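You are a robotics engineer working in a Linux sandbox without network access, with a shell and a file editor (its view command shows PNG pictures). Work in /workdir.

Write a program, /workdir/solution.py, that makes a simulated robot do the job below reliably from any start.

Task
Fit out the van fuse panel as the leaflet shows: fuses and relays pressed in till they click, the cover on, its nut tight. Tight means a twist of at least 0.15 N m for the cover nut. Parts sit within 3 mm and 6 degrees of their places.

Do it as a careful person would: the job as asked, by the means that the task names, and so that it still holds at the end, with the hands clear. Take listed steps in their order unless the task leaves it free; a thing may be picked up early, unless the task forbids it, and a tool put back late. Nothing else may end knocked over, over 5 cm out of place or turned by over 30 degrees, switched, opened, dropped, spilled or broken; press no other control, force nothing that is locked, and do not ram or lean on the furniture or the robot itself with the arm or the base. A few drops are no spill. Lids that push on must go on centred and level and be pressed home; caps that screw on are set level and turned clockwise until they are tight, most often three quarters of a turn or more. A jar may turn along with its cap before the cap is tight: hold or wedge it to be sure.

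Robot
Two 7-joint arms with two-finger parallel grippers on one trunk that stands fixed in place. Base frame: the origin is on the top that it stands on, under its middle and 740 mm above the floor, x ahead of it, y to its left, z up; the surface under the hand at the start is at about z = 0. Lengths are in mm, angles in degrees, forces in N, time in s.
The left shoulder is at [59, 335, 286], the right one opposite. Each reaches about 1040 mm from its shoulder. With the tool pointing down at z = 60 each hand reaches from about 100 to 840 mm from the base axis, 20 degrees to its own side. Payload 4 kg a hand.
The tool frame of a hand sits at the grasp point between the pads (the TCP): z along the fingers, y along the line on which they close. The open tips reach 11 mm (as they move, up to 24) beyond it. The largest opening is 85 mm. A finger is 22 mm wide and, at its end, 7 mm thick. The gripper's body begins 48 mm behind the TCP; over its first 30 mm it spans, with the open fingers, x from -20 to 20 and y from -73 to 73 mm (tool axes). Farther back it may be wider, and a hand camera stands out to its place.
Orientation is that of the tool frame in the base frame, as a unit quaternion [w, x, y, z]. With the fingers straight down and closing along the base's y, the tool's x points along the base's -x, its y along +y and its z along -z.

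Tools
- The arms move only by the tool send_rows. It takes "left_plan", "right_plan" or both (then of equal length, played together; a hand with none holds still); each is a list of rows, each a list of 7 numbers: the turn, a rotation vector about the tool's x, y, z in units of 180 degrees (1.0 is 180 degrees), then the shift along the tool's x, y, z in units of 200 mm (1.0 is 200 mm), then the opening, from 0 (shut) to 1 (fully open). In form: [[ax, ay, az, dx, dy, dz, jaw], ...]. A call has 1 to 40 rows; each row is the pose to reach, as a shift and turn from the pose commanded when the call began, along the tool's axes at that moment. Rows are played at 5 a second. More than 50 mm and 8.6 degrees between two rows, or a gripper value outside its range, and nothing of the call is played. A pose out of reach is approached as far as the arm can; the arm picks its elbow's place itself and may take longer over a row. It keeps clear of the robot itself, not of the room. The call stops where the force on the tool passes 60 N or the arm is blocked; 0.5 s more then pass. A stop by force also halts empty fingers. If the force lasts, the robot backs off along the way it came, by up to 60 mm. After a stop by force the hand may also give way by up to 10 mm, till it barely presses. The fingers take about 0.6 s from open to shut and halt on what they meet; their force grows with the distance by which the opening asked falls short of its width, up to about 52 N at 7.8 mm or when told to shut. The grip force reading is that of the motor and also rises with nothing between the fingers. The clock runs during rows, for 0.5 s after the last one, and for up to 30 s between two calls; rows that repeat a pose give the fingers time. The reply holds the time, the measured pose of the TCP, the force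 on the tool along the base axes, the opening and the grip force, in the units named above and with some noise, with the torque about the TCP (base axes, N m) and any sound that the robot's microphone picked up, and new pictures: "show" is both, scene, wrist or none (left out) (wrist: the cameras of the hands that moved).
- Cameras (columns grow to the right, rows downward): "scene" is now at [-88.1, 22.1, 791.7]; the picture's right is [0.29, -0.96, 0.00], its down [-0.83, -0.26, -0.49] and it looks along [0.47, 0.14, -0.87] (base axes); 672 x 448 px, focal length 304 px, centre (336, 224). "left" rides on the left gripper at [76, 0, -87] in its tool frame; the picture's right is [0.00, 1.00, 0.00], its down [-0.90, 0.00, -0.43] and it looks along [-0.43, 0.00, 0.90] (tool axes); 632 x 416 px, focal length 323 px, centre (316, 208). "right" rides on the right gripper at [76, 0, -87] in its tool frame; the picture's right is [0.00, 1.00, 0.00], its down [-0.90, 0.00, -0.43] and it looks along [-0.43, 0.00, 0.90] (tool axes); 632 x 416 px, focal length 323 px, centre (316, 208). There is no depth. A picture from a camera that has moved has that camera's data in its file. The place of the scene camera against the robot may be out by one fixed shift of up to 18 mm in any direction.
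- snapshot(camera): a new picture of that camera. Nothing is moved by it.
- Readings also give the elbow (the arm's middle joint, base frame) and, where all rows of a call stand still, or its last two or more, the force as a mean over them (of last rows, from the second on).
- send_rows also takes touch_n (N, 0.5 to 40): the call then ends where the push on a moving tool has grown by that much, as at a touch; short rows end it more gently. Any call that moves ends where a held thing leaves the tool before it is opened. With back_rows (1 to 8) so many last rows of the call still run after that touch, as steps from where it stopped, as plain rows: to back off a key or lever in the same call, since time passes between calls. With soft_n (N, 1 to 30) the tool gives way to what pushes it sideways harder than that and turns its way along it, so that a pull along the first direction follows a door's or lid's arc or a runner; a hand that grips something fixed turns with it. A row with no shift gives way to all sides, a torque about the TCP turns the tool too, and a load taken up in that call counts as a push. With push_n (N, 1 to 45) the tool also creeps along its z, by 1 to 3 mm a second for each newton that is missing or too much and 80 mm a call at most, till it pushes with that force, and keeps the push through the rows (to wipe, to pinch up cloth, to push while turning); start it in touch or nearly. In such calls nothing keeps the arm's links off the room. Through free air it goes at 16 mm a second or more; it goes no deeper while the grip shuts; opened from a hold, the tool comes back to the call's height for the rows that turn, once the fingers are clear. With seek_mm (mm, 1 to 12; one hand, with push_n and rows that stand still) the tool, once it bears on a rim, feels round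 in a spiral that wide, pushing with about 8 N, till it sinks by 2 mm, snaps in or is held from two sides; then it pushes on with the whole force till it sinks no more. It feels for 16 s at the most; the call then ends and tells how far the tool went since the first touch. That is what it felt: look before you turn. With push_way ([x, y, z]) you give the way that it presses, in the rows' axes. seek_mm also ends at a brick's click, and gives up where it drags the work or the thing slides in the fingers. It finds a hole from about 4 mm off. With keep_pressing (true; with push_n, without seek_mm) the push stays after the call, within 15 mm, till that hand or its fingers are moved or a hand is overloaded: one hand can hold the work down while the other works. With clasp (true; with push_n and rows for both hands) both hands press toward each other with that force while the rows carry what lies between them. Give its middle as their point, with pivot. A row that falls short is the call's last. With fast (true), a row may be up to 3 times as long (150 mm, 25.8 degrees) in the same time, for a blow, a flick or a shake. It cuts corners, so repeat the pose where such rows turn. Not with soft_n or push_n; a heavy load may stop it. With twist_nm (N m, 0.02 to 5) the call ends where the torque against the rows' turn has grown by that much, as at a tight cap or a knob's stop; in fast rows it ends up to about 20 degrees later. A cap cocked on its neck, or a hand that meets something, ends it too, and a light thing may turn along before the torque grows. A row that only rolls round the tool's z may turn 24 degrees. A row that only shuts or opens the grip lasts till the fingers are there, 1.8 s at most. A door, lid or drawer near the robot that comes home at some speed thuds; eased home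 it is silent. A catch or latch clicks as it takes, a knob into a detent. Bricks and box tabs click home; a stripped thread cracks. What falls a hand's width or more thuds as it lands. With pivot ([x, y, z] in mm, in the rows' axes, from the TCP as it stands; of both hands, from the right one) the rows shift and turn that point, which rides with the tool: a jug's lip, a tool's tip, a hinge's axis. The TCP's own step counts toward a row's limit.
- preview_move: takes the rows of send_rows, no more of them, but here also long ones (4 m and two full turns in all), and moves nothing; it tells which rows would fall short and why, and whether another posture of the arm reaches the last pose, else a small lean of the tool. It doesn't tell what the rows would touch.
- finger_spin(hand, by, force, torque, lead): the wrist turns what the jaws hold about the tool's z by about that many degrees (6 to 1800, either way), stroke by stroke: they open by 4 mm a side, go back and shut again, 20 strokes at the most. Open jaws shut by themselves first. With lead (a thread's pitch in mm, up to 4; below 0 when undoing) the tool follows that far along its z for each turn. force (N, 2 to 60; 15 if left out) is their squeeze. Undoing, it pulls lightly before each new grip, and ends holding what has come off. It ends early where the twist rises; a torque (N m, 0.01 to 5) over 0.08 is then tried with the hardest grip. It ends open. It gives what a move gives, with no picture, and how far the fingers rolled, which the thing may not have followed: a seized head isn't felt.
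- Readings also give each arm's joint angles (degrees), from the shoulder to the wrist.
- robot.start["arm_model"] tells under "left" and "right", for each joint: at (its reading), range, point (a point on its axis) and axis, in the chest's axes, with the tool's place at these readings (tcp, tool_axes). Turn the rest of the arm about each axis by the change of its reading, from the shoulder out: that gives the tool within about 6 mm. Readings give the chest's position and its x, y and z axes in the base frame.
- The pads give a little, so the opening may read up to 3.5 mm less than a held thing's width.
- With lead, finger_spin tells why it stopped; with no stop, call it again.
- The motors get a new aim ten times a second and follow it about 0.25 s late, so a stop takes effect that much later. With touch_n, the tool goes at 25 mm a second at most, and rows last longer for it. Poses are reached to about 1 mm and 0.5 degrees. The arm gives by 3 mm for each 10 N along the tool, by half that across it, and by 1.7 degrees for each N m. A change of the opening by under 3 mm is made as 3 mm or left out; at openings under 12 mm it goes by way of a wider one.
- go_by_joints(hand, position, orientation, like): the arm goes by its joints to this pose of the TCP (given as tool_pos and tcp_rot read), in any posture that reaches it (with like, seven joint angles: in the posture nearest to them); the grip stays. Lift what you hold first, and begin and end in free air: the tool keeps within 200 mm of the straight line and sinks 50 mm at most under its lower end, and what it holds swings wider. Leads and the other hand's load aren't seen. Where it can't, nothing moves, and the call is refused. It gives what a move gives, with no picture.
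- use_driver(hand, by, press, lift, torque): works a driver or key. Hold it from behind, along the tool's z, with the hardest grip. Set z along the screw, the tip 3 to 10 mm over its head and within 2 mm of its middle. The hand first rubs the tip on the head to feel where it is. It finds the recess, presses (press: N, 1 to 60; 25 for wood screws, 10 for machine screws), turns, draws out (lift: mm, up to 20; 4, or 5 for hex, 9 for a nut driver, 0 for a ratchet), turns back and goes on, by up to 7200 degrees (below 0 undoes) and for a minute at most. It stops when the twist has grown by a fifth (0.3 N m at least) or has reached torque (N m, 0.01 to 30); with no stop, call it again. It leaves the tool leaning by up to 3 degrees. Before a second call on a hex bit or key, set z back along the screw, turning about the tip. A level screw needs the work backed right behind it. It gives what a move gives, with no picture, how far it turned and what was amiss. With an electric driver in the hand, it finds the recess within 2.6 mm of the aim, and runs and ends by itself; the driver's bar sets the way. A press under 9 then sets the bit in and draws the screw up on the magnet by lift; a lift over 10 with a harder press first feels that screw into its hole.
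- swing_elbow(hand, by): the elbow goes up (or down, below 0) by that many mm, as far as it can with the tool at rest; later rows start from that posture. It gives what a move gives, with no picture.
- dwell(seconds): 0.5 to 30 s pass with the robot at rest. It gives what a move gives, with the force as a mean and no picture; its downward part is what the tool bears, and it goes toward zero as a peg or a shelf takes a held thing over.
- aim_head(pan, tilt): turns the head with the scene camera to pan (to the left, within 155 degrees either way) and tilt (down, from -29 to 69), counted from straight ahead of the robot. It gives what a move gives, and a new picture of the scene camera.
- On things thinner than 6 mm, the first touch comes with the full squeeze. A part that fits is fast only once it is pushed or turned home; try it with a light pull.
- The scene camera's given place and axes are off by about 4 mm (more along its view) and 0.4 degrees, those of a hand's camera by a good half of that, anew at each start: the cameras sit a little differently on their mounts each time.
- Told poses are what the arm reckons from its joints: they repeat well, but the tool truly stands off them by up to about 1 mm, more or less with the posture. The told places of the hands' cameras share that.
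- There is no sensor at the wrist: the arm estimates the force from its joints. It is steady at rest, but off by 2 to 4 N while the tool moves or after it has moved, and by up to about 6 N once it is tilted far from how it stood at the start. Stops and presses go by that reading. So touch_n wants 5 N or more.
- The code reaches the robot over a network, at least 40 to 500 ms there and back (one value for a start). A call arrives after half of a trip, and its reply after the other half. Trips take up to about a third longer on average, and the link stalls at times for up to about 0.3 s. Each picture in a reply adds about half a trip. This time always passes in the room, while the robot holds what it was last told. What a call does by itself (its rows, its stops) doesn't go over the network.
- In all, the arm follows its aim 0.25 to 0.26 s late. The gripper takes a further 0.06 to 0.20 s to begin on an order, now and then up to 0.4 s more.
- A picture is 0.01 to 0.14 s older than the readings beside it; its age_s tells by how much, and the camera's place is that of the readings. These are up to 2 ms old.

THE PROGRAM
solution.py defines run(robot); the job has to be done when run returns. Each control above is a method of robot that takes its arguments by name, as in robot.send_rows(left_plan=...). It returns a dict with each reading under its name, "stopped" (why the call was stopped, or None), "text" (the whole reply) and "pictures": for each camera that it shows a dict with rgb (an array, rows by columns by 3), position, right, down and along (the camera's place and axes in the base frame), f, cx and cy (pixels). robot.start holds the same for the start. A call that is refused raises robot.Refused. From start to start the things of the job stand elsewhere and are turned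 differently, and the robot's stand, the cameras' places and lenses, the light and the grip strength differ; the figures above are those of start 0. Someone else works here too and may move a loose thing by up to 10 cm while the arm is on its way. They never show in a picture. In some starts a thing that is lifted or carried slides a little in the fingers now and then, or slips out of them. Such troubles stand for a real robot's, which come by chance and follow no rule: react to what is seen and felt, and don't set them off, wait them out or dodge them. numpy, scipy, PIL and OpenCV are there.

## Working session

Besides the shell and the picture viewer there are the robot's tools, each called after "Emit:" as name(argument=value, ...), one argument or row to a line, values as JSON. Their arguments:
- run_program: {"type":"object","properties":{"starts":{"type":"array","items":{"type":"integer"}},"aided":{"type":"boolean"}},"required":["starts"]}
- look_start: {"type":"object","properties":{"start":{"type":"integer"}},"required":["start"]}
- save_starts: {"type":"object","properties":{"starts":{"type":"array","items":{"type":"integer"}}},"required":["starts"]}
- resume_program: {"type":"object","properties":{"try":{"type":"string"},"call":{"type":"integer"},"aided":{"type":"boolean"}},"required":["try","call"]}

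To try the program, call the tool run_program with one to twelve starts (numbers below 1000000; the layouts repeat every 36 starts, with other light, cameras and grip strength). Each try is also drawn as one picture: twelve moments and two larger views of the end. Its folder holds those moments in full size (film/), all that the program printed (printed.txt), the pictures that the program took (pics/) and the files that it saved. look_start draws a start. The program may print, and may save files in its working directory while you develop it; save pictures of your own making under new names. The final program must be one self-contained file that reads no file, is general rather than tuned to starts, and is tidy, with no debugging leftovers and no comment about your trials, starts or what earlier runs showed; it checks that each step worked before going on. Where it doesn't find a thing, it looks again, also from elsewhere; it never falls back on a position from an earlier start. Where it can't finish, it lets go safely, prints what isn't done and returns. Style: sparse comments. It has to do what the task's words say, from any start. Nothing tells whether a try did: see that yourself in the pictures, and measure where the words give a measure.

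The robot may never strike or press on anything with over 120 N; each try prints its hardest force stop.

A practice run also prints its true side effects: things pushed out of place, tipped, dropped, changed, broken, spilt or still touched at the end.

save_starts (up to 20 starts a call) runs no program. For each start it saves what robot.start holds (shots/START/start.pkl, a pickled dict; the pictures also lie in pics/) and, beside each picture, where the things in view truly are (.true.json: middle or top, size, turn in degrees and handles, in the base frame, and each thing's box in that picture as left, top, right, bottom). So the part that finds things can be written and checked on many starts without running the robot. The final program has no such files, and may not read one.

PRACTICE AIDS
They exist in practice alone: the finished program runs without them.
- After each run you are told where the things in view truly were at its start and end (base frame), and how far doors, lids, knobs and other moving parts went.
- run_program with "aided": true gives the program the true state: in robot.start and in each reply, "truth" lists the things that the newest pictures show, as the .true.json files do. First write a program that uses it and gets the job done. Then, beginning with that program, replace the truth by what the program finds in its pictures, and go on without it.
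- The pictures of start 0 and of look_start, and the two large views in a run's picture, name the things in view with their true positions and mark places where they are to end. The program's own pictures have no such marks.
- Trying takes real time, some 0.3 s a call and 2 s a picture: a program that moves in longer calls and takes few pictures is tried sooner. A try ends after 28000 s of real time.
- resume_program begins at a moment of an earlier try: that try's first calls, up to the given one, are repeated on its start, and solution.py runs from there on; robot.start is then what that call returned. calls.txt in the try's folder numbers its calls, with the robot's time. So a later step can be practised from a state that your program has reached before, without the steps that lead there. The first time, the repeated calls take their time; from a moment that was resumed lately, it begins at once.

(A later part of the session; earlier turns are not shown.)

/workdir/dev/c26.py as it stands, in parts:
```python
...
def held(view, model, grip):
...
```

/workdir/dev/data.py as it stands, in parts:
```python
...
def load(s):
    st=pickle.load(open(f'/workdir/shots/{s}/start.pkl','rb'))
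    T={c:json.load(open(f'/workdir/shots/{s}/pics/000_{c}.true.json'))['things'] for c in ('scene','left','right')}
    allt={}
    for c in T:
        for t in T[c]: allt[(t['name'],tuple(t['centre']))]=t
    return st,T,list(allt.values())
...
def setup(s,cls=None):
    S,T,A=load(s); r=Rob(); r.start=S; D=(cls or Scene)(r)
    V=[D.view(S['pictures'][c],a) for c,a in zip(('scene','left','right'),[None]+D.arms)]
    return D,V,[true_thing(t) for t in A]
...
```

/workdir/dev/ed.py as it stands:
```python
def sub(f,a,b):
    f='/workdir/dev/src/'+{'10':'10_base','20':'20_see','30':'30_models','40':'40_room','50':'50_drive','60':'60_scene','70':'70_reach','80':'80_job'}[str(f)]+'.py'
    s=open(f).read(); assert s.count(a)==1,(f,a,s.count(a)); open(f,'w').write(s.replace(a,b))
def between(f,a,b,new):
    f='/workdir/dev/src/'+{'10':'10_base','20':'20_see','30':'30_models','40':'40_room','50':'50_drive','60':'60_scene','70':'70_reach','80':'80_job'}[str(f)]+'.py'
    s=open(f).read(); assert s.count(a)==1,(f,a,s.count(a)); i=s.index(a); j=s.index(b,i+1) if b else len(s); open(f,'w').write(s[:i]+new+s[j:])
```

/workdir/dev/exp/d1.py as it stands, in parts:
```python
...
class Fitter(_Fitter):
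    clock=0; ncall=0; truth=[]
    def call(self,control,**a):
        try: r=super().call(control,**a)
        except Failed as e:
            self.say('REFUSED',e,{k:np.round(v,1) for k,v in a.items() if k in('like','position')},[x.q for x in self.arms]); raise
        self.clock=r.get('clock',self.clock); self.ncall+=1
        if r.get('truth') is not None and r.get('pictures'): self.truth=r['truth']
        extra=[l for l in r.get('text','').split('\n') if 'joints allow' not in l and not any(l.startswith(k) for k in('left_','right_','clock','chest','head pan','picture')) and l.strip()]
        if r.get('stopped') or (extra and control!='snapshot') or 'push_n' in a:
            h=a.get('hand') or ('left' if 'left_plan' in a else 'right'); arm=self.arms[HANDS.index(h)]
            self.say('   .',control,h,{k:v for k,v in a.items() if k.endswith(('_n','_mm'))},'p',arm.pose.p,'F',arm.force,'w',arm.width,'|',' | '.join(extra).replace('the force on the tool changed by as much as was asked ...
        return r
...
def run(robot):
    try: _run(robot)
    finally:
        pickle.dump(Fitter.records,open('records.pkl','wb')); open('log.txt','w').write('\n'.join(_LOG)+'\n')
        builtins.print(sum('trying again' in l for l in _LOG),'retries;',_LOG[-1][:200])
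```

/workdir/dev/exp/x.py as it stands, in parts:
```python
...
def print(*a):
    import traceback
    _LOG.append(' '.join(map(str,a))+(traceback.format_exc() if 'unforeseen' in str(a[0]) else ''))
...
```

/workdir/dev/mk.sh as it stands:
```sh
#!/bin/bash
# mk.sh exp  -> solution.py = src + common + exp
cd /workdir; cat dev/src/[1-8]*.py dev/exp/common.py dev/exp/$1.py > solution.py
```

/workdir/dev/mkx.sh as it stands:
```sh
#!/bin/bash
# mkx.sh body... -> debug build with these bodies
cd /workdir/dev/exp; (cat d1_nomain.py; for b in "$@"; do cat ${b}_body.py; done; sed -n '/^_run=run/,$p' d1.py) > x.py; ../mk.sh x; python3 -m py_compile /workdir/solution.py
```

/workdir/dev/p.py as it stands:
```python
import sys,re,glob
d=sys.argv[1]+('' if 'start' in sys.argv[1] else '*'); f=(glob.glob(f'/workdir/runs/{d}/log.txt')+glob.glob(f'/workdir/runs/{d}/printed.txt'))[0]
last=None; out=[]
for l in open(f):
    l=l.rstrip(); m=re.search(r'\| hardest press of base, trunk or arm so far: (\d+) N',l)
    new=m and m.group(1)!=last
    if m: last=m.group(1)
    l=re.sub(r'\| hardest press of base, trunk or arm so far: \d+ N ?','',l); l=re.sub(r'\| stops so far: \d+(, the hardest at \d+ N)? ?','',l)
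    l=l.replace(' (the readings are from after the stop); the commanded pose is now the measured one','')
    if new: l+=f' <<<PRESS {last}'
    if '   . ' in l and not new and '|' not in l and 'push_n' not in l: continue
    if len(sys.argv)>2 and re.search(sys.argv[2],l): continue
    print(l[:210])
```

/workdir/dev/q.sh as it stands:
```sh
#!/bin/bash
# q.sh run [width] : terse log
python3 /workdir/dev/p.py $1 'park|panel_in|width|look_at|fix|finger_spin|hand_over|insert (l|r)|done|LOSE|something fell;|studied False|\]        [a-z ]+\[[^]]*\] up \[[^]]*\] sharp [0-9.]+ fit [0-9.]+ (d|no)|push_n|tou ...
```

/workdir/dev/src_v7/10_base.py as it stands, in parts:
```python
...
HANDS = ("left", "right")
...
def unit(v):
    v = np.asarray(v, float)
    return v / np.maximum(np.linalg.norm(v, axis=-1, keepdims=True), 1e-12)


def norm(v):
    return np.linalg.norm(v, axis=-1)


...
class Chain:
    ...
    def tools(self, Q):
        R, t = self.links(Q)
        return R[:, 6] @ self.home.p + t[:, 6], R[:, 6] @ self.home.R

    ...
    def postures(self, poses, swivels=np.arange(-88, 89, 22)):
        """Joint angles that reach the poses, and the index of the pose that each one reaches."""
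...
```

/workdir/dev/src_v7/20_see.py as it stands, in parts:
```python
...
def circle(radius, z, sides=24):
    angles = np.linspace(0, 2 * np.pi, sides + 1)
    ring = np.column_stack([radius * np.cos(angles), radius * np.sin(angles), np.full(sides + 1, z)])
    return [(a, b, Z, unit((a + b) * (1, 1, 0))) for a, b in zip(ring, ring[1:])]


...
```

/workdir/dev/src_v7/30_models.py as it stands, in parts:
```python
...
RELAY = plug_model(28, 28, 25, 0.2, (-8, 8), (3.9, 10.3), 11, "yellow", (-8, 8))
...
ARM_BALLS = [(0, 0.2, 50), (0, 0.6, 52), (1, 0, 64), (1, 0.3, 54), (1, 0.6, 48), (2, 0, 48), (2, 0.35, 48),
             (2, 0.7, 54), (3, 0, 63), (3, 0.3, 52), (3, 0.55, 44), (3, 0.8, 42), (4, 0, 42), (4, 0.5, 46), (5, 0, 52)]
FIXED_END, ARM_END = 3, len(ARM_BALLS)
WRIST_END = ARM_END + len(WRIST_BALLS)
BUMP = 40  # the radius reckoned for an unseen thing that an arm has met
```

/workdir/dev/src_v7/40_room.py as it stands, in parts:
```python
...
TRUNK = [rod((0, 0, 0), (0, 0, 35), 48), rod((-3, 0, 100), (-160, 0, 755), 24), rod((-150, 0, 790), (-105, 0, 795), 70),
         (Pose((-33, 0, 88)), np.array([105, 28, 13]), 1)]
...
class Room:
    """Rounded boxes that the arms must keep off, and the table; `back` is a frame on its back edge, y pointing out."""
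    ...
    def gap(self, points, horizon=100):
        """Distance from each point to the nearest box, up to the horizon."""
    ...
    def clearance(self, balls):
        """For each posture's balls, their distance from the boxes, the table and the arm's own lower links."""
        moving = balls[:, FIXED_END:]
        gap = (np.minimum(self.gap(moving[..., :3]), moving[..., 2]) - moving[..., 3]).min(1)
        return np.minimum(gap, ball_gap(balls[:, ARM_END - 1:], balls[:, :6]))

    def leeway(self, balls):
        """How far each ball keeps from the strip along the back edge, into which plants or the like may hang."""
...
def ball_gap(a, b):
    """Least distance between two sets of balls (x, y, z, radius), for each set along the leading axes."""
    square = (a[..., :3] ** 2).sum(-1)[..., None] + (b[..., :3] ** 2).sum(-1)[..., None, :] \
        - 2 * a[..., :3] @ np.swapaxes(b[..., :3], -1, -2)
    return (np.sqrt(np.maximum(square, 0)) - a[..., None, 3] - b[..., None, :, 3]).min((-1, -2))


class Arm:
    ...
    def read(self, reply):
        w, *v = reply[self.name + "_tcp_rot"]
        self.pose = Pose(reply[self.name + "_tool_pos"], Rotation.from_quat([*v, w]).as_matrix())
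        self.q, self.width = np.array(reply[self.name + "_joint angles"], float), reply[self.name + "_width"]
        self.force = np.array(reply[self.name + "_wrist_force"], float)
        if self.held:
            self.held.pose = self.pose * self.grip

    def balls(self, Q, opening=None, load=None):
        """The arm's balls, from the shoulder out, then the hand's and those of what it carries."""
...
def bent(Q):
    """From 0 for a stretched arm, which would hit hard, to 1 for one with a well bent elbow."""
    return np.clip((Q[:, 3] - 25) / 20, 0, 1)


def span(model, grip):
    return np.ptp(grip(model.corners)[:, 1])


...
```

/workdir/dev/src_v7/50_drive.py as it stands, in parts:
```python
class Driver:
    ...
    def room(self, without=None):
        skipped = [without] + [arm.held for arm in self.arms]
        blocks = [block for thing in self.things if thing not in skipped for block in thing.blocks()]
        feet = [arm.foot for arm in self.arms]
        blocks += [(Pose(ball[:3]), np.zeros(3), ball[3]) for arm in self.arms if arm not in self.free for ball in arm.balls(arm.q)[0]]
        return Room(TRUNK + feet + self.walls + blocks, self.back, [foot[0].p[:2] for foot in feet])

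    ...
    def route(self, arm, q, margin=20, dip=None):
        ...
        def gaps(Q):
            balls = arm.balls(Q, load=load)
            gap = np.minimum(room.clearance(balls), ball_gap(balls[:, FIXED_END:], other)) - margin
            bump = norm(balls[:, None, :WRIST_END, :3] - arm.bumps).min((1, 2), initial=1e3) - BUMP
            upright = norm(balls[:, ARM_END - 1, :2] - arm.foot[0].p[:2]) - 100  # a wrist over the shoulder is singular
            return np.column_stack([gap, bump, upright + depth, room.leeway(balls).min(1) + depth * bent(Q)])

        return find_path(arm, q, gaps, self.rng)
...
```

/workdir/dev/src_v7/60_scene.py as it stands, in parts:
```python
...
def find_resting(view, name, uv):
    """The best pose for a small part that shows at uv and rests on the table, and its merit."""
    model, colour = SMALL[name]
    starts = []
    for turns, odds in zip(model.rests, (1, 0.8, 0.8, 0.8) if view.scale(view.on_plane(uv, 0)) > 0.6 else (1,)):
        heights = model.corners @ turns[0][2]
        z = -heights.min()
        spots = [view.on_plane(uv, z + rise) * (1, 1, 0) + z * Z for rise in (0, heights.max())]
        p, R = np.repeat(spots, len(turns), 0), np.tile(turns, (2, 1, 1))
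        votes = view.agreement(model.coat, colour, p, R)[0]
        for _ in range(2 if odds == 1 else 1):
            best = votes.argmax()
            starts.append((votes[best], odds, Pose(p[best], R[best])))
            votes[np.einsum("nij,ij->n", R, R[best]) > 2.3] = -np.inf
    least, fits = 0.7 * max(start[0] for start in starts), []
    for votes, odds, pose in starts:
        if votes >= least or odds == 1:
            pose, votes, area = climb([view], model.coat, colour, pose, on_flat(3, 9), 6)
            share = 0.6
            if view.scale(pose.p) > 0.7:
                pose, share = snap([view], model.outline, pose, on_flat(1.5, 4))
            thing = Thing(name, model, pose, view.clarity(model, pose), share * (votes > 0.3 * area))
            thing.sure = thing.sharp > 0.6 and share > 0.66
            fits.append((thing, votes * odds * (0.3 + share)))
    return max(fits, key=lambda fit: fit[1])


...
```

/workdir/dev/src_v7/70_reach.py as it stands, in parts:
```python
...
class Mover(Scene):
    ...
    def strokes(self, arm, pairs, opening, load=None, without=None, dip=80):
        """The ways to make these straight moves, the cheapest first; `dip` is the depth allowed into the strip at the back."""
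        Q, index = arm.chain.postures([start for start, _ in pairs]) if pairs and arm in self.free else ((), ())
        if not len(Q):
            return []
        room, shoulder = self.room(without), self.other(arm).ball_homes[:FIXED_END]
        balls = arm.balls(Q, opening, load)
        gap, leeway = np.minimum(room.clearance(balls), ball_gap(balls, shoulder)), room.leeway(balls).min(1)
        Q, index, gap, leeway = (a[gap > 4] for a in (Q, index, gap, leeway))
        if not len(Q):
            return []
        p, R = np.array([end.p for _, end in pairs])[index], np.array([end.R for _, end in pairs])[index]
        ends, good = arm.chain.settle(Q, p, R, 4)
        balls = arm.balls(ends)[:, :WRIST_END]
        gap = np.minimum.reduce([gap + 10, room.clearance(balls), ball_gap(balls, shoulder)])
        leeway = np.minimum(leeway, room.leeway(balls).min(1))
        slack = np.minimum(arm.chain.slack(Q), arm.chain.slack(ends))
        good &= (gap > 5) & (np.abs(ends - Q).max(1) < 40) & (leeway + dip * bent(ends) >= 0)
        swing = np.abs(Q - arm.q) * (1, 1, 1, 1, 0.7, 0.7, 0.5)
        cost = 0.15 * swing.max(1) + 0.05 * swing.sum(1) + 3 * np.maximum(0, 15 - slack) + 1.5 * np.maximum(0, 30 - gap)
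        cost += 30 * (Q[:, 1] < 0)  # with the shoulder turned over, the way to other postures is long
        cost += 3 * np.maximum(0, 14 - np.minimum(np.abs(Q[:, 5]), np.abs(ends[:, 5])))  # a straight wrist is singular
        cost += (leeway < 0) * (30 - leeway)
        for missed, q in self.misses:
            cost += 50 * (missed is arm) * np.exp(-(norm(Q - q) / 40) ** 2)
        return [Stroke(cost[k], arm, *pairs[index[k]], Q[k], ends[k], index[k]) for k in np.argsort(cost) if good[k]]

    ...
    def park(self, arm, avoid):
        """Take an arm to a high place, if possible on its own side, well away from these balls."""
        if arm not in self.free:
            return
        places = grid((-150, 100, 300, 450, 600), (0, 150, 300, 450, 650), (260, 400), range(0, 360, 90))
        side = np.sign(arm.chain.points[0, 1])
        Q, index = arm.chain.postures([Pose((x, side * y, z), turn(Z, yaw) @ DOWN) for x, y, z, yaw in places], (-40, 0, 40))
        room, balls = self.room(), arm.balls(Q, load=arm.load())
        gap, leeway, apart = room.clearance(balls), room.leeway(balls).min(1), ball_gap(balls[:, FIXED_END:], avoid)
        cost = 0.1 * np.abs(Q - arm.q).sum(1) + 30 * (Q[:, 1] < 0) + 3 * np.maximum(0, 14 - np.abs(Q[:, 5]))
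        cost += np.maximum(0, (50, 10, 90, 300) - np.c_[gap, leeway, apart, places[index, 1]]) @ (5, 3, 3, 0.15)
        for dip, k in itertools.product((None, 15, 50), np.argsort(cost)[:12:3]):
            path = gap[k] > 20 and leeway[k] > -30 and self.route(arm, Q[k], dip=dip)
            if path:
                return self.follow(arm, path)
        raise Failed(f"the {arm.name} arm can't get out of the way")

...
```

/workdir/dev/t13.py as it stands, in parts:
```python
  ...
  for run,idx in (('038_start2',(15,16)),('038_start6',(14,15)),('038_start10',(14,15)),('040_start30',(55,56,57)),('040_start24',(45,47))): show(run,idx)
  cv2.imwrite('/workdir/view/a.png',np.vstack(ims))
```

```bash
cd /workdir/dev; cat > e.py <<'EOF'
from ed import *
sub(40,'''def span(model, grip):''','''def ease(Q):
    """By how many degrees the upper arm keeps off hanging down or leaning far back; the robot shuns such postures."""
    return np.minimum(86 - Q[:, 1], Q[:, 1] + 25)


def elbow_rise(balls):
    """How far the elbow stands above the line from the shoulder to the wrist."""
    shoulder, elbow, wrist = (balls[:, k, :3] for k in (SHOULDER, ELBOW, WRIST))
    way = unit(wrist - shoulder)
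    return ((elbow - shoulder) * unit(Z - way * way[:, 2:])).sum(1)


def span(model, grip):''')
sub(30,'''FIXED_END, ARM_END = 3, len(ARM_BALLS)
''','''SHOULDER, ELBOW, WRIST = 2, 8, 14
FIXED_END, ARM_END = SHOULDER + 1, WRIST + 1
''')
sub(40,'balls[:, ARM_END - 1:], balls[:, :6]','balls[:, WRIST:], balls[:, :6]')
sub(50,'''            upright = norm(balls[:, ARM_END - 1, :2] - arm.foot[0].p[:2]) - 100  # a wrist over the shoulder is singular
            return np.column_stack([gap, bump, upright + depth, room.leeway(balls).min(1) + depth * bent(Q)])
''','''            upright = norm(balls[:, WRIST, :2] - arm.foot[0].p[:2]) - 100  # a wrist over the shoulder is singular
            manner = np.column_stack([upright, ease(Q), elbow_rise(balls) + 20]) + 3 * (dip or 0)
            return np.column_stack([gap, bump, manner, room.leeway(balls).min(1) + depth * bent(Q)])
''')
sub(70,'''        cost += 30 * (Q[:, 1] < 0)  # with the shoulder turned over, the way to other postures is long
''','''        cost += 30 * (Q[:, 1] < 0)  # with the shoulder turned over, the way to other postures is long
        cost += 120 * (np.minimum(ease(Q), ease(ends)) < 0)
''')
sub(70,'''30 * (Q[:, 1] < 0) + 3 * np.maximum(0, 14 - np.abs(Q[:, 5]))
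''','''30 * (Q[:, 1] < 0) + 120 * (ease(Q) < 0) + 3 * np.maximum(0, 14 - np.abs(Q[:, 5]))
''')
sub(60,'thing.sure = thing.sharp > 0.6 and share > 0.66','thing.sure = thing.sharp > 0.6 and share > (0.8 if model is RELAY else 0.66)')
EOF
python3 e.py; python3 - <<'EOF'
p='/workdir/dev/exp/d1_nomain.py'; t=open(p).read()
t=t.replace("""        try: r=super().call(control,**a)
        except Failed as e:
""","""        now=_time.process_time(); idle=min(30,now-getattr(self,'cpu',now)); before=self.clock; qs=[x.q for x in self.arms]
        try:
            try: r=super().call(control,**a)
            finally: self.cpu=_time.process_time()
            if control=='go_by_joints': self.swings.append(dict(n=self.ncall+1,hand=a['hand'],qs=qs,like=a['like'],end=[x.q for x in self.arms],dt=r['clock']-before,idle=idle,text=r['text'][-300:],held=[x.held and x.held.name for x in self.arms],w=[x.width for x in self.arms]))
        except Failed as e:
            if control=='go_by_joints': self.swings.append(dict(n=self.ncall+1,hand=a['hand'],qs=qs,like=a['like'],end=None,dt=None,idle=idle,text=str(e),held=[x.held and x.held.name for x in self.arms],w=[x.width for x in self.arms]))
""").replace("clock=0; ncall=0; truth=[]","clock=0; ncall=0; truth=[]; swings=[]")
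open(p,'w').write(t)
p='/workdir/dev/exp/d1.py'; t=open(p).read()
t=t.replace("pickle.dump(Fitter.records,open('records.pkl','wb'));","pickle.dump(Fitter.records,open('records.pkl','wb')); pickle.dump(Fitter.swings,open('swings.pkl','wb'));")
open(p,'w').write(t)
EOF
export OMP_NUM_THREADS=1 OPENBLAS_NUM_THREADS=1; cat dl.py | head; (python3 mock.py 'range(0,36,2)' > mockA.txt 2>&1 &) ; timeout 560 python3 mock.py 'range(1,36,2)' > mockB.txt 2>&1; wc -l mock?.txt
```

```text
import glob,json,pickle,sys,os
sys.path.insert(0,'/workdir/dev')
from mont import montage
from rect import loadcam,rect
for _f in sorted(glob.glob('/workdir/dev/src/*.py')): exec(compile(open(_f).read(),_f,'exec'))
np.set_printoptions(precision=2,suppress=True,linewidth=200)
def draw(view,items,s=2,gain=1.5,crop=None,col=(0,0,255)):
    im=cv2.resize(np.clip(view.rgb[:,:,::-1]*gain,0,255).astype('u1'),None,fx=s,fy=s,interpolation=cv2.INTER_CUBIC)
    al=[]
    for shape,pose in items:
  12 mockA.txt
  11 mockB.txt
  23 total
```

```bash
cd /workdir/dev; cat mockA.txt mockB.txt | sort -n | sed -E 's/\| [a-z]{3}//g' | awk '{printf "%s cpu %s sim %s calls %s exp %s ", $1,$3,$5,$7,$11; for(i=12;i<=NF;i++) if($i ~ /PUT|STUCK|EXC|<|SHORT|^[LR][0-9]{3}|^i[LR][0-9]{3}/) printf "%s ",$i; print ""}' | cut -c1-200
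```

```text
0 cpu 66s sim 484s calls 267 exp 0 
1 cpu 53s sim 473s calls 266 exp 4 STUCK(hidden) 
2 cpu 68s sim 502s calls 282 exp 0 
3 cpu 50s sim 410s calls 225 exp 0 STUCK(hidden) STUCK(hidden) 
4 cpu 62s sim 504s calls 271 exp 0 
5 cpu 71s sim 491s calls 284 exp 18 <no 
6 cpu 38s sim 447s calls 254 exp 0 
7 cpu 39s sim 423s calls 241 exp 1 
8 cpu 43s sim 457s calls 259 exp 0 L113/t0/w6 
9 cpu 64s sim 488s calls 270 exp 0 
10 cpu 42s sim 464s calls 258 exp 0 
11 cpu 52s sim 435s calls 244 exp 0 STUCK(hidden) 
12 cpu 63s sim 522s calls 287 exp 0 
13 cpu 54s sim 482s calls 268 exp 6 
14 cpu 52s sim 486s calls 258 exp 0 
15 cpu 53s sim 519s calls 295 exp 17 
16 cpu 29s sim 549s calls 336 exp 71 
17 cpu 32s sim 469s calls 260 exp 0 
18 cpu 27s sim 468s calls 257 exp 0 
19 cpu 25s sim 403s calls 229 exp 0 STUCK(hidden) 
20 cpu 23s sim 394s calls 222 exp 0 STUCK(hidden) 
21 cpu 45s sim 484s calls 268 exp 0 
22 cpu 43s sim 635s calls 364 exp 61 R432/t45/w14 PUT 
24 cpu 58s sim 496s calls 272 exp 13 STUCK(hidden) 
26 cpu 27s sim 473s calls 263 exp 0 
28 cpu 38s sim 537s calls 299 exp 7 
30 cpu 22s sim 411s calls 236 exp 9 STUCK(hidden) 
```

```bash
cd /workdir/dev; sleep 100; pkill -f mock.py; ./mkx.sh
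```

```text
(no output)
```

Emit:
run_program(
  starts=[76,80,85,87,88,89],
  aided=true,
)

```text
start 76: the program ran to its end; ended at 1113 s after 385 calls; force stops 0; side effects: none; picture: runs/043_start76/film.png
truly, at the start (base frame, mm): fuse cover middle [467.0, 124.0, 18.0], turned -134.0 degrees; yellow fuse middle [421.0, 236.0, 5.0], turned 142.0 degrees; green fuse middle [711.0, 482.0, 5.0], turned -125.0 degrees; yellow fuse middle [525.0, 334.0, 5.0], turned -130.0 degrees; orange fuse middle [625.0, 293.0, 5.0], turned 38.0 degrees; red fuse middle [736.0, 587.0, 5.0], turned 129.0 degrees; blue fuse middle [578.0, 450.0, 5.0], turned 40.0 degrees; plug-in relay middle [193.0, 290.0, 14.0], turned 158.0 degrees; plug-in relay middle [322.0, 136.0, 14.0], turned -32.0 degrees; cover nut middle [624.0, 725.0, 7.0], turned -91.0 degrees; brown fuse middle [537.0, 523.0, 20.0], turned -135.0 degrees; fuse holder middle [537.0, 523.0, 8.0], turned -135.0 degrees; leaflet middle [649.0, 25.0, 133.0], turned -131.0 degrees; relay holder middle [106.0, 92.0, 8.0], turned -135.0 degrees
truly, at the end (base frame, mm): fuse cover middle [314.0, 251.0, 44.0], turned -135.0 degrees; yellow fuse middle [366.0, 302.0, 34.0], turned -135.0 degrees; green fuse middle [348.0, 285.0, 34.0], turned 45.0 degrees; yellow fuse middle [331.0, 268.0, 34.0], turned 45.0 degrees; orange fuse middle [297.0, 234.0, 34.0], turned 45.0 degrees; red fuse middle [280.0, 217.0, 34.0], turned 45.0 degrees; blue fuse middle [263.0, 201.0, 34.0], turned 45.0 degrees; plug-in relay middle [236.0, 171.0, 37.0], turned 45.0 degrees; plug-in relay middle [395.0, 330.0, 37.0], turned -135.0 degrees; cover nut middle [315.0, 251.0, 69.0], turned 137.0 degrees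; brown fuse middle [537.0, 523.0, 20.0], turned -135.0 degrees; fuse holder middle [537.0, 523.0, 8.0], turned -135.0 degrees
0 retries; The panel is fitted out.

start 80: the program ran to its end; ended at 1067 s after 416 calls; force stops 0; side effects: none; picture: runs/043_start80/film.png
truly, at the start (base frame, mm): fuse cover middle [292.0, -193.0, 18.0], turned -88.0 degrees; yellow fuse middle [331.0, 172.0, 5.0], turned -174.0 degrees; green fuse middle [309.0, 30.0, 5.0], turned -85.0 degrees; yellow fuse middle [57.0, -175.0, 5.0], turned -32.0 degrees; orange fuse middle [290.0, 113.0, 5.0], turned 151.0 degrees; red fuse middle [38.0, 101.0, 5.0], turned -86.0 degrees; blue fuse middle [100.0, -105.0, 5.0], turned 158.0 degrees; plug-in relay middle [82.0, -517.0, 14.0], turned 132.0 degrees; plug-in relay middle [371.0, -399.0, 14.0], turned -9.0 degrees; cover nut middle [374.0, 5.0, 7.0], turned -62.0 degrees; leaflet middle [538.0, -26.0, 133.0], turned -85.0 degrees
truly, at the end (base frame, mm): fuse cover middle [194.0, -151.0, 44.0], turned -90.0 degrees; yellow fuse middle [195.0, -126.0, 34.0], turned 90.0 degrees; green fuse middle [195.0, -102.0, 34.0], turned 90.0 degrees; yellow fuse middle [195.0, -78.0, 34.0], turned -90.0 degrees; orange fuse middle [195.0, -174.0, 34.0], turned 90.0 degrees; red fuse middle [195.0, -198.0, 34.0], turned 90.0 degrees; blue fuse middle [195.0, -222.0, 34.0], turned -90.0 degrees; plug-in relay middle [196.0, -262.0, 37.0], turned 90.0 degrees; plug-in relay middle [195.0, -38.0, 37.0], turned -90.0 degrees; cover nut middle [195.0, -150.0, 69.0], turned -89.0 degrees; relay holder middle [160.0, -410.0, 8.0], turned -90.0 degrees; brown fuse middle [160.0, 200.0, 20.0], turned -90.0 degrees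; fuse holder middle [160.0, 200.0, 8.0], turned -90.0 degrees
0 retries; The panel is fitted out.

start 85: the program ran to its end; ended at 1128 s after 394 calls; force stops 0; side effects: none; picture: runs/043_start85/film.png
truly, at the start (base frame, mm): fuse cover middle [362.0, 66.0, 18.0], turned -137.0 degrees; yellow fuse middle [532.0, 365.0, 5.0], turned -171.0 degrees; green fuse middle [676.0, 710.0, 5.0], turned -58.0 degrees; yellow fuse middle [636.0, 397.0, 5.0], turned 12.0 degrees; orange fuse middle [663.0, 509.0, 5.0], turned 64.0 degrees; red fuse middle [606.0, 490.0, 5.0], turned 46.0 degrees; blue fuse middle [405.0, 516.0, 5.0], turned -122.0 degrees; plug-in relay middle [135.0, 246.0, 14.0], turned -48.0 degrees; plug-in relay middle [206.0, 283.0, 14.0], turned 38.0 degrees; cover nut middle [593.0, 306.0, 7.0], turned -151.0 degrees; leaflet middle [532.0, -27.0, 133.0], turned -133.0 degrees; brown fuse middle [537.0, 523.0, 20.0], turned -135.0 degrees; fuse holder middle [537.0, 523.0, 8.0], turned -135.0 degrees; relay holder middle [106.0, 92.0, 8.0], turned -135.0 degrees
truly, at the end (base frame, mm): fuse cover middle [315.0, 252.0, 44.0], turned -135.0 degrees; yellow fuse middle [366.0, 302.0, 34.0], turned -135.0 degrees; green fuse middle [348.0, 285.0, 34.0], turned 45.0 degrees; yellow fuse middle [331.0, 268.0, 34.0], turned 45.0 degrees; orange fuse middle [297.0, 234.0, 34.0], turned 45.0 degrees; red fuse middle [280.0, 217.0, 34.0], turned 45.0 degrees; blue fuse middle [263.0, 200.0, 34.0], turned -135.0 degrees; plug-in relay middle [236.0, 171.0, 38.0], turned 45.0 degrees; plug-in relay middle [394.0, 331.0, 38.0], turned -135.0 degrees; cover nut middle [315.0, 251.0, 69.0], turned 151.0 degrees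; brown fuse middle [537.0, 523.0, 20.0], turned -135.0 degrees; fuse holder middle [537.0, 523.0, 8.0], turned -135.0 degrees
0 retries; The panel is fitted out.

start 87: the program ran to its end; ended at 1109 s after 400 calls; force stops 0; side effects: none; picture: runs/043_start87/film.png
truly, at the start (base frame, mm): fuse cover middle [364.0, 89.0, 18.0], turned -152.0 degrees; yellow fuse middle [707.0, 633.0, 5.0], turned -176.0 degrees; green fuse middle [402.0, 622.0, 5.0], turned 112.0 degrees; yellow fuse middle [309.0, 432.0, 5.0], turned -65.0 degrees; orange fuse middle [427.0, 531.0, 5.0], turned -124.0 degrees; red fuse middle [505.0, 208.0, 5.0], turned -97.0 degrees; blue fuse middle [592.0, 253.0, 5.0], turned -167.0 degrees; plug-in relay middle [111.0, 227.0, 14.0], turned -153.0 degrees; plug-in relay middle [173.0, -32.0, 14.0], turned -134.0 degrees; cover nut middle [203.0, 271.0, 7.0], turned -7.0 degrees; leaflet middle [605.0, -18.0, 133.0], turned -137.0 degrees; relay holder middle [106.0, 92.0, 8.0], turned -135.0 degrees; brown fuse middle [537.0, 523.0, 20.0], turned -135.0 degrees; fuse holder middle [537.0, 523.0, 8.0], turned -135.0 degrees
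truly, at the end (base frame, mm): fuse cover middle [315.0, 251.0, 44.0], turned -135.0 degrees; yellow fuse middle [331.0, 268.0, 34.0], turned 45.0 degrees; green fuse middle [348.0, 285.0, 34.0], turned 45.0 degrees; yellow fuse middle [365.0, 302.0, 34.0], turned -135.0 degrees; orange fuse middle [297.0, 234.0, 34.0], turned -135.0 degrees; red fuse middle [280.0, 217.0, 34.0], turned 45.0 degrees; blue fuse middle [263.0, 200.0, 34.0], turned -135.0 degrees; plug-in relay middle [395.0, 330.0, 37.0], turned -135.0 degrees; plug-in relay middle [235.0, 173.0, 37.0], turned 45.0 degrees; cover nut middle [315.0, 251.0, 69.0], turned -11.0 degrees; brown fuse middle [537.0, 523.0, 20.0], turned -135.0 degrees; fuse holder middle [537.0, 523.0, 8.0], turned -135.0 degrees
0 retries; The panel is fitted out.

start 88: the program ran to its end; ended at 1115 s after 437 calls; force stops 0; side effects: none; picture: runs/043_start88/film.png
truly, at the start (base frame, mm): fuse cover middle [347.0, -285.0, 18.0], turned -88.0 degrees; yellow fuse middle [282.0, -8.0, 5.0], turned -105.0 degrees; green fuse middle [269.0, 203.0, 5.0], turned -135.0 degrees; yellow fuse middle [337.0, -1.0, 5.0], turned 21.0 degrees; orange fuse middle [315.0, 111.0, 5.0], turned 28.0 degrees; red fuse middle [372.0, 151.0, 5.0], turned 91.0 degrees; blue fuse middle [273.0, -132.0, 5.0], turned -1.0 degrees; plug-in relay middle [243.0, -494.0, 14.0], turned 43.0 degrees; plug-in relay middle [250.0, -357.0, 14.0], turned -158.0 degrees; cover nut middle [-11.0, -83.0, 7.0], turned 49.0 degrees; leaflet middle [581.0, -102.0, 133.0], turned -95.0 degrees; relay holder middle [160.0, -410.0, 8.0], turned -90.0 degrees
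truly, at the end (base frame, mm): fuse cover middle [195.0, -151.0, 44.0], turned -90.0 degrees; yellow fuse middle [195.0, -78.0, 34.0], turned 90.0 degrees; green fuse middle [195.0, -102.0, 34.0], turned 90.0 degrees; yellow fuse middle [195.0, -126.0, 34.0], turned -90.0 degrees; orange fuse middle [195.0, -174.0, 34.0], turned -90.0 degrees; red fuse middle [195.0, -198.0, 34.0], turned 90.0 degrees; blue fuse middle [195.0, -222.0, 34.0], turned -90.0 degrees; plug-in relay middle [195.0, -262.0, 37.0], turned -90.0 degrees; plug-in relay middle [195.0, -38.0, 37.0], turned -90.0 degrees; cover nut middle [195.0, -150.0, 69.0], turned 142.0 degrees; relay holder middle [160.0, -410.0, 8.0], turned -90.0 degrees
1 retries; The panel is fitted out.

start 89: the program ran to its end; ended at 1235 s after 454 calls; force stops 0; side effects: none; picture: runs/043_start89/film.png
truly, at the start (base frame, mm): fuse cover middle [395.0, -328.0, 18.0], turned -120.0 degrees; yellow fuse middle [408.0, 245.0, 5.0], turned -175.0 degrees; green fuse middle [118.0, 153.0, 5.0], turned 83.0 degrees; yellow fuse middle [394.0, 96.0, 5.0], turned -23.0 degrees; orange fuse middle [401.0, 166.0, 5.0], turned -99.0 degrees; red fuse middle [401.0, -80.0, 5.0], turned -179.0 degrees; blue fuse middle [321.0, 201.0, 5.0], turned 107.0 degrees; plug-in relay middle [269.0, -407.0, 14.0], turned -88.0 degrees; plug-in relay middle [-15.0, -387.0, 14.0], turned -168.0 degrees; cover nut middle [89.0, 212.0, 7.0], turned 36.0 degrees; leaflet middle [631.0, -154.0, 133.0], turned -91.0 degrees; brown fuse middle [210.0, 150.0, 20.0], turned -90.0 degrees; relay holder middle [210.0, -460.0, 8.0], turned -90.0 degrees; fuse holder middle [210.0, 150.0, 8.0], turned -90.0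 degrees
truly, at the end (base frame, mm): fuse cover middle [245.0, -200.0, 44.0], turned -90.0 degrees; yellow fuse middle [245.0, -128.0, 34.0], turned -90.0 degrees; green fuse middle [245.0, -152.0, 34.0], turned 90.0 degrees; yellow fuse middle [245.0, -176.0, 34.0], turned 90.0 degrees; orange fuse middle [245.0, -224.0, 34.0], turned 90.0 degrees; red fuse middle [245.0, -248.0, 34.0], turned -90.0 degrees; blue fuse middle [245.0, -272.0, 34.0], turned 90.0 degrees; plug-in relay middle [246.0, -88.0, 37.0], turned -90.0 degrees; plug-in relay middle [245.0, -312.0, 37.0], turned 90.0 degrees; cover nut middle [245.0, -200.0, 69.0], turned 72.0 degrees; relay holder middle [210.0, -460.0, 8.0], turned -90.0 degrees; brown fuse middle [210.0, 150.0, 20.0], turned -90.0 degrees; fuse holder middle [210.0, 150.0, 8.0], turned -90.0 degrees
4 retries; The panel is fitted out.
```

```bash
cd /workdir/dev; export OMP_NUM_THREADS=1; cat > g5.py <<'EOF'
from data import *
D=setup(0,Fitter)[0]
S=[dict(s,run=os.path.basename(os.path.dirname(f))) for r in sys.argv[1:] for f in sorted(glob.glob(f'/workdir/runs/{r}*/swings.pkl')) for s in pickle.load(open(f,'rb'))]
ok=[s for s in S if s['end'] is not None]
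for s in S:
    k=HANDS.index(s['hand']); s['q0']=s['qs'][k]; s['dq']=np.abs(s['like']-s['q0']); a=D.arms[k]
    p=a.chain.tools(np.linspace(s['q0'],s['like'],30))[0]; s['len']=norm(np.diff(p,axis=0)).sum()
    if s['end'] is not None: s['t']=s['dt']-s['idle']; s['off']=np.abs(s['end'][k]-s['like']).max()
dq=np.array([s['dq'].max() for s in ok]); t=np.array([s['t'] for s in ok]); L=np.array([s['len'] for s in ok]); off=np.array([s['off'] for s in ok])
print(len(S),len(ok),'off pct',np.percentile(off,[50,90,99,100]))
im=np.full((500,1000,3),255,'u1')
for s in ok: cv2.circle(im,(int(s['dq'].max()*3),int(500-s['t']*25)),2,(0,0,255) if s['off']>5 else (0,0,0),-1)
cv2.imwrite('/workdir/view/a.png',im)
pickle.dump(S,open('swings_all.pkl','wb'))
EOF
python3 g5.py 043; for s in 88 89; do ./q.sh 043_start$s 150 | grep -v -E "FIT|grasp|STUDY|studied True|PRESS|tighten" ; done
```

```text
891 885 off pct [ 1.51  3.8   7.5  32.14]
[72 117s] . send_rows right {} p [282.5 -8.5 85.2] F [-0.4 -0.1 -0.4] w 0.0 | stopped in row 7 (right hand): the held thing left the tool; the command
[117 218s] . send_rows right {} p [269.7 201.6 94.4] F [-0.2 0.9 -0.5] w 0.0 | stopped in row 8 (right hand): the held thing left the tool; the comman
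[132 252s] REFUSED go_by_joints was refused: it found no way there; nothing moved {'position': array([263. , 278. , 293.2]), 'like': array([-50.6, 56.
[225 453s] . go_by_joints right {} p [414.8 -9.7 127.7] F [1.5 0.6 0.4] w 0.0 | stopped (right hand): the held thing left the tool; the commanded pose
something fell from the right hand
[433 1108s] POSTURE from [ 62.9 35. -17.7 88.3 11.6 58.4 -6.6] to [-25.09 50.84 -82.54 123.51 -44.32 80.82 22.96] at [-12.4 28.6 -50.4 123.9 -51. 104.
the left arm took another posture
The panel is fitted out.
[157 376s] . go_by_joints left {} p [ 328. -100.9 138. ] F [-5.9 -2.1 1.2] w 0.0 | heard: thud | stopped (left hand): the held thing left the tool; th
something fell from the left hand
[255 587s] . send_rows right {} p [ -5.9 -435.6 78.3] F [ 0.1 0.3 -0.7] w 0.0 | stopped in row 7 (right hand): the held thing left the tool; the comma
the relay wasn't where the fingers went
the relay wasn't where the fingers went
the relay wasn't where the fingers went
[303 722s] SCAN
[344 833s] . send_rows right {} p [ 16.2 -390.7 40.4] F [ 0.7 -0.2 -1. ] w 36.0 | right hand out of reach, approached as far as the arm can: row 1 (ro
[397 958s] REFUSED go_by_joints was refused: it found no way there; nothing moved {'position': array([483. , 182.3, 242. ]), 'like': array([ 63. , 28.
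The panel is fitted out.
```

View /workdir/view/a.png

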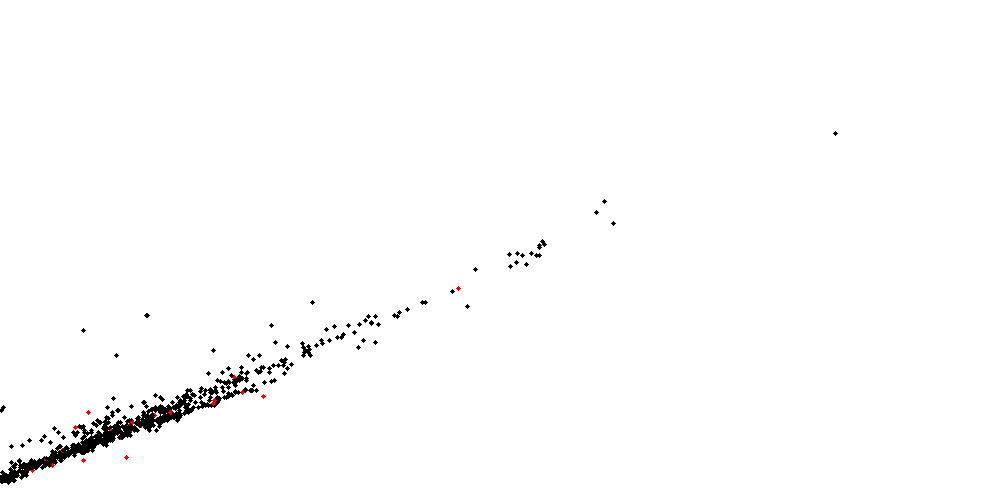

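```bash
cd /workdir/dev; export OMP_NUM_THREADS=1; cat > g6.py <<'EOF'
from data import *
D=setup(0,Fitter)[0]; S=pickle.load(open('swings_all.pkl','rb'))
np.set_printoptions(precision=0,suppress=True,linewidth=200)
trunk=Room(TRUNK+[a.foot for a in D.arms])
def feat(s):
    k=HANDS.index(s['hand']); a,o=D.arms[k],D.arms[1-k]; Q=np.linspace(s['q0'],s['like'],20)
    b=a.balls(Q,s['w'][k]); ob=o.balls(s['qs'][1-k],s['w'][1-k])[0]
    g1=ball_gap(b[:,FIXED_END:],ob); g2=(trunk.gap(b[:,FIXED_END:,:3],300)-b[:,FIXED_END:,3]).min(1); g3=ball_gap(b[:,WRIST:],b[:,:6]); z=(b[:,FIXED_END:,2]-b[:,FIXED_END:,3]).min(1)
    return np.array([[g.min(),g[-1]] for g in (g1,g2,g3,z,elbow_rise(b))]).ravel()
print('other min,end | trunk | self | floor | rise')
F=[]
for s in S:
    s['f']=feat(s)
    if s['end'] is None or s['t']-0.9-s['dq'].max()/22>2 or s['off']>9:
        print(s['run'][9:],s['n'],s['hand'][0],'REF' if s['end'] is None else f"t+{s['t']-0.9-s['dq'].max()/22:.1f} idle {s['idle']:.1f} off {s['off']:.0f}",s['q0'],np.array(s['like']),s['f'],s['held'][HANDS.index(s['hand'])])
    else: F.append(s['f'])
for p in (0,1,5): print(p,np.percentile(F,p,0))
EOF
python3 g6.py | sed -E 's/ +/ /g; s/\. / /g'; python3 p.py 043_start89 'park|panel_in|look_at|fix|finger_spin|studied False' | awk '/\[255 /{f=1} /\[350 /{f=0} f' | sed -E 's/ +/ /g' | cut -c1-200 | head -50
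```

```text
other min,end | trunk | self | floor | rise
76 1 r t+4.3 idle 0.0 off 1 [ 54 27 4 65 -2 88 129.] [ 48 -22 -45 94 33 109 103.] [221 399 32 43 135 135 288 290 192 206.] None
76 98 r REF [ 92 16 -43 12 -130 -88 145.] [ 121 19 -50 39 -159 -29 128.] [199 520 21 47 396 396 292 292 30 107.] None
80 1 l t+2.8 idle 0.0 off 1 [ 29 40 -12 49 8 91 142.] [ 29 40 -12 50 7 91 141.] [263 263 74 74 318 318 280 280 148 151.] None
80 150 l t+-0.2 idle 0.0 off 10 [ 58 14 -40 83 16 84 -30.] [ 82 -2 0 44 20 81 -32.] [ 33 141 62 85 247 387 293 295 134 134.] None
85 1 r t+4.3 idle 0.0 off 0 [ 53 24 6 71 -2 85 132.] [ 48 -23 -43 99 32 106 105.] [264 402 45 51 128 128 289 290 207 218.] None
85 39 r t+0.2 idle 0.0 off 11 [ 68 14 -101 94 -157 -36 50.] [ 67 2 -82 81 -164 8 43.] [493 506 60 60 267 306 293 295 233 233.] None
85 42 r REF [ 75 -18 -46 54 -165 93 26.] [ 57 3 -36 72 -167 93 11.] [493 493 8 43 328 328 292 295 100 212.] None
85 258 r t+2.2 idle 0.5 off 2 [ 77 53 2 58 -2 69 -127.] [ 92 23 5 122 64 30 -23.] [ 40 124 50 71 169 169 86 124 173 305.] relay
85 299 l REF [-55 76 -50 129 -35 37 73.] [-22 36 -91 135 45 56 126.] [ 26 44 49 76 70 79 91 119 185 223.] relay
87 1 r t+4.6 idle 0.0 off 4 [ 52 29 1 79 -0 72 128.] [ 38 5 -10 82 -0 100 137.] [272 330 79 84 187 187 233 295 227 234.] None
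87 45 r REF [ 38 42 -71 116 -100 -70 47.] [ 56 74 -68 21 -116 -98 -31.] [ 80 171 51 51 190 373 117 117 26 26.] yellow fuse
88 1 l t+2.7 idle 0.0 off 0 [ 26 23 -12 65 5 92 142.] [ 27 24 -13 64 5 92 142.] [266 266 81 81 265 268 290 290 190 190.] None
88 133 l REF [ -42 39 -103 130 -25 98 16.] [-51 56 -25 114 -30 101 -15.] [ 36 92 65 65 22 90 176 176 194 274.] None
88 225 r t+-0.6 idle 0.6 off 15 [ 57 46 0 75 -0 59 -56.] [ 38 29 28 103 -23 68 -80.] [165 277 71 79 239 239 75 133 217 268.] red fuse
88 433 l t+-0.7 idle 1.0 off 32 [ 63 35 -18 88 12 58 -7.] [-25 51 -83 124 -44 81 23.] [ 87 343 48 68 140 140 112 272 171 171.] None
89 1 l t+3.1 idle 0.0 off 1 [ 25 12 -18 86 4 82 138.] [ 29 51 -28 70 -15 71 107.] [ 88 88 68 68 226 335 156 156 189 189.] None
89 157 l t+-1.1 idle 0.0 off 28 [ 6 55 -54 86 13 64 -36.] [ 48 57 -55 62 39 75 -10.] [ 73 73 65 65 290 352 106 139 129 129.] red fuse
89 398 r REF [ 76 36 20 94 106 -31 87.] [ 63 28 14 104 70 -1 57.] [ 81 209 76 79 233 233 172 209 256 277.] nut
0 [ 10 16 1 7 11 17 12 14 -63 -41.]
1 [18 21 13 21 22 31 34 44 6 7.]
5 [22 29 21 29 48 63 48 64 33 61.]
[255 587s] . send_rows right {} p [ -5.9 -435.6 78.3] F [ 0.1 0.3 -0.7] w 0.0 | stopped in row 7 (right hand): the held thing left the tool; the commanded pose is now the measured one
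[255 587s] width 0.0
[256 589s] LOSE right [ -2.1 -426.18 57.7 ] panel frame [ 226.01 -246.79 57.47]
[261 603s] STUDY relay [ 11.94 -383.45 14. ]
[266 625s] relay [ 13.49 -376.43 3.76] up [ 0.77 0.06 -0.64] sharp 0.62 fit 0.61 studied True d [ 9.95 5.84 -10.24] yaw -0.6
[268 629s] grasp relay right cost 122 tilt 45 open 42 sharp 0.62 fit 0.61 up [ 0.8 0.1 -0.6] [ 13.49 -376.43 3.76] d [ 9.95 5.84 -10.24] yaw -0.6
the relay wasn't where the fingers went; trying again
[275 645s] STUDY relay [ 13.49 -376.43 3.76]
[279 666s] relay [ 19.55 -378.84 1.14] up [ 0.7 -0.01 -0.72] sharp 0.60 fit 0.78 studied True d [ 10.78 6.61 -12.86] yaw -1.1
[281 670s] grasp relay right cost 135 tilt 45 open 42 sharp 0.60 fit 0.78 up [ 0.7 -0. -0.7] [ 19.55 -378.84 1.14] d [ 10.78 6.61 -12.86] yaw -1.1
the relay wasn't where the fingers went; trying again
[289 692s] STUDY relay [ 19.55 -378.84 1.14]
[296 707s] relay [ 23.38 -381.29 1.35] up [-0. 0.64 -0.77] sharp 0.63 fit 0.68 studied True d [ 9.77 5.04 -12.65] yaw -0.6
[298 711s] grasp relay right cost 116 tilt 45 open 42 sharp 0.63 fit 0.68 up [-0. 0.6 -0.8] [ 23.38 -381.29 1.35] d [ 9.77 5.04 -12.65] yaw -0.6
the relay wasn't where the fingers went; trying again
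[303 722s] SCAN
[309 737s] panel [ 244.61 -200.14 0.01] up [ 0. -0. 1.] sharp 0.30 fit 0.75 no truth
[309 737s] leaflet [ 630.11 -151.84 0. ] up [0. 0. 1.] sharp 0.19 fit 0.80 no truth
[309 737s] fuse holder [210.36 149.58 0. ] up [0. 0. 1.] sharp 0.56 fit 0.61 no truth
[309 737s] relay holder [ 207.1 -461.28 0. ] up [0. 0. 1.] sharp 0.75 fit 0.64 d [-2.9 -1.28 0. ] yaw 0.1
[309 737s] cover [ 398.93 -338.43 0. ] up [0. 0. 1.] sharp 0.26 fit 0.79 d [ 3.93 -10.43 0. ] yaw 2.0
[309 737s] nut [ 88.59 212.05 7. ] up [0. 0. 1.] sharp 1.64 fit 0.82 d [-0.41 0.05 0. ] yaw -31.7
[309 737s] relay [ 23.38 -381.29 1.35] up [-0. 0.6 -0.8] sharp 0.63 fit 0.68 d [ 5.77 7.04 -12.65] yaw -0.6
[312 748s] STUDY relay [ 23.38 -381.29 1.35]
[322 778s] STUDY relay [ -2.1 -426.18 0. ]
[329 796s] STUDY relay [ 25.8 -387.07 14. ]
[337 813s] relay [ 25.58 -387.55 14. ] up [-0. -1. -0.] sharp 1.37 fit 0.95 studied True d [7.96 0.78 0. ] yaw 89.9
[340 825s] grasp relay right cost 118 tilt 45 open 50 sharp 1.37 fit 0.95 up [-0. -1. -0.] [ 25.58 -387.55 14. ] d [7.96 0.78 0. ] yaw 89.9
[344 833s] . send_rows right {} p [ 16.2 -390.7 40.4] F [ 0.7 -0.2 -1. ] w 36.0 | right hand out of reach, approached as far as the arm can: row 1 (row 1: the arm would meet the robot's body; short by
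[344 833s] width 36.0
[344 833s] hand_over right
[355 855s] width 27.9
[355 855s] insert left
[363 875s] . send_rows left {'touch_n': 7} p [ 244.5 -312.3 77. ] F [ 0.5 2.8 -0.3] w 27.9 | stopped in row 8 (left hand): touch
[364 877s] . send_rows left {'push_n': 21} p [ 245. -312.5 73.5] F [-2.7 9. 20.5] w 27.9 |
[365 879s] . send_rows left {'push_n': 33} p [ 245.5 -312.7 71.6] F [-4. 14.9 34.1] w 27.9 |
[366 884s] . send_rows left {'push_n': 38} p [ 245.7 -312.2 67.5] F [-1.2 12.2 38. ] w 27.9 | heard: snap
[367 886s] . send_rows left {'push_n': 3} p [ 245.7 -312.3 67.4] F [2.7 3. 2.9] w 27.9 |
[370 890s] done
[370 890s] === FIT cover 0
[372 893s] grasp cover left cost 12 tilt 15 open 70 sharp 0.67 fit 0.81 up [0. 0. 1.] [ 394.26 -328.29 0. ] d [-0.74 -0.29 0. ] yaw -0.2
[376 903s] width 56.4
[376 903s] insert left
[384 920s] done
[384 920s] === FIT nut 0
[392 944s] grasp nut right cost 12 tilt 15 open 39 sharp 1.58 fit 0.82 up [0. 0. 1.] [ 88.73 212.66 7. ] d [-0.27 0.66 0. ] yaw -43.3
[396 955s] width 24.4
[396 955s] insert right
[397 958s] REFUSED go_by_joints was refused: it found no way there; nothing moved {'position': array([483. , 182.3, 242. ]), 'like': array([ 63. , 28.5, 14.3, 104.1, 69.6, -1.1, 57.3])} [array([-103.4
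[406 977s] . send_rows right {'touch_n': 6} p [ 248.6 -197.8 95.5] F [-0.9 -2.6 1.8] w 24.4 | stopped in row 4 (right hand): touch
```

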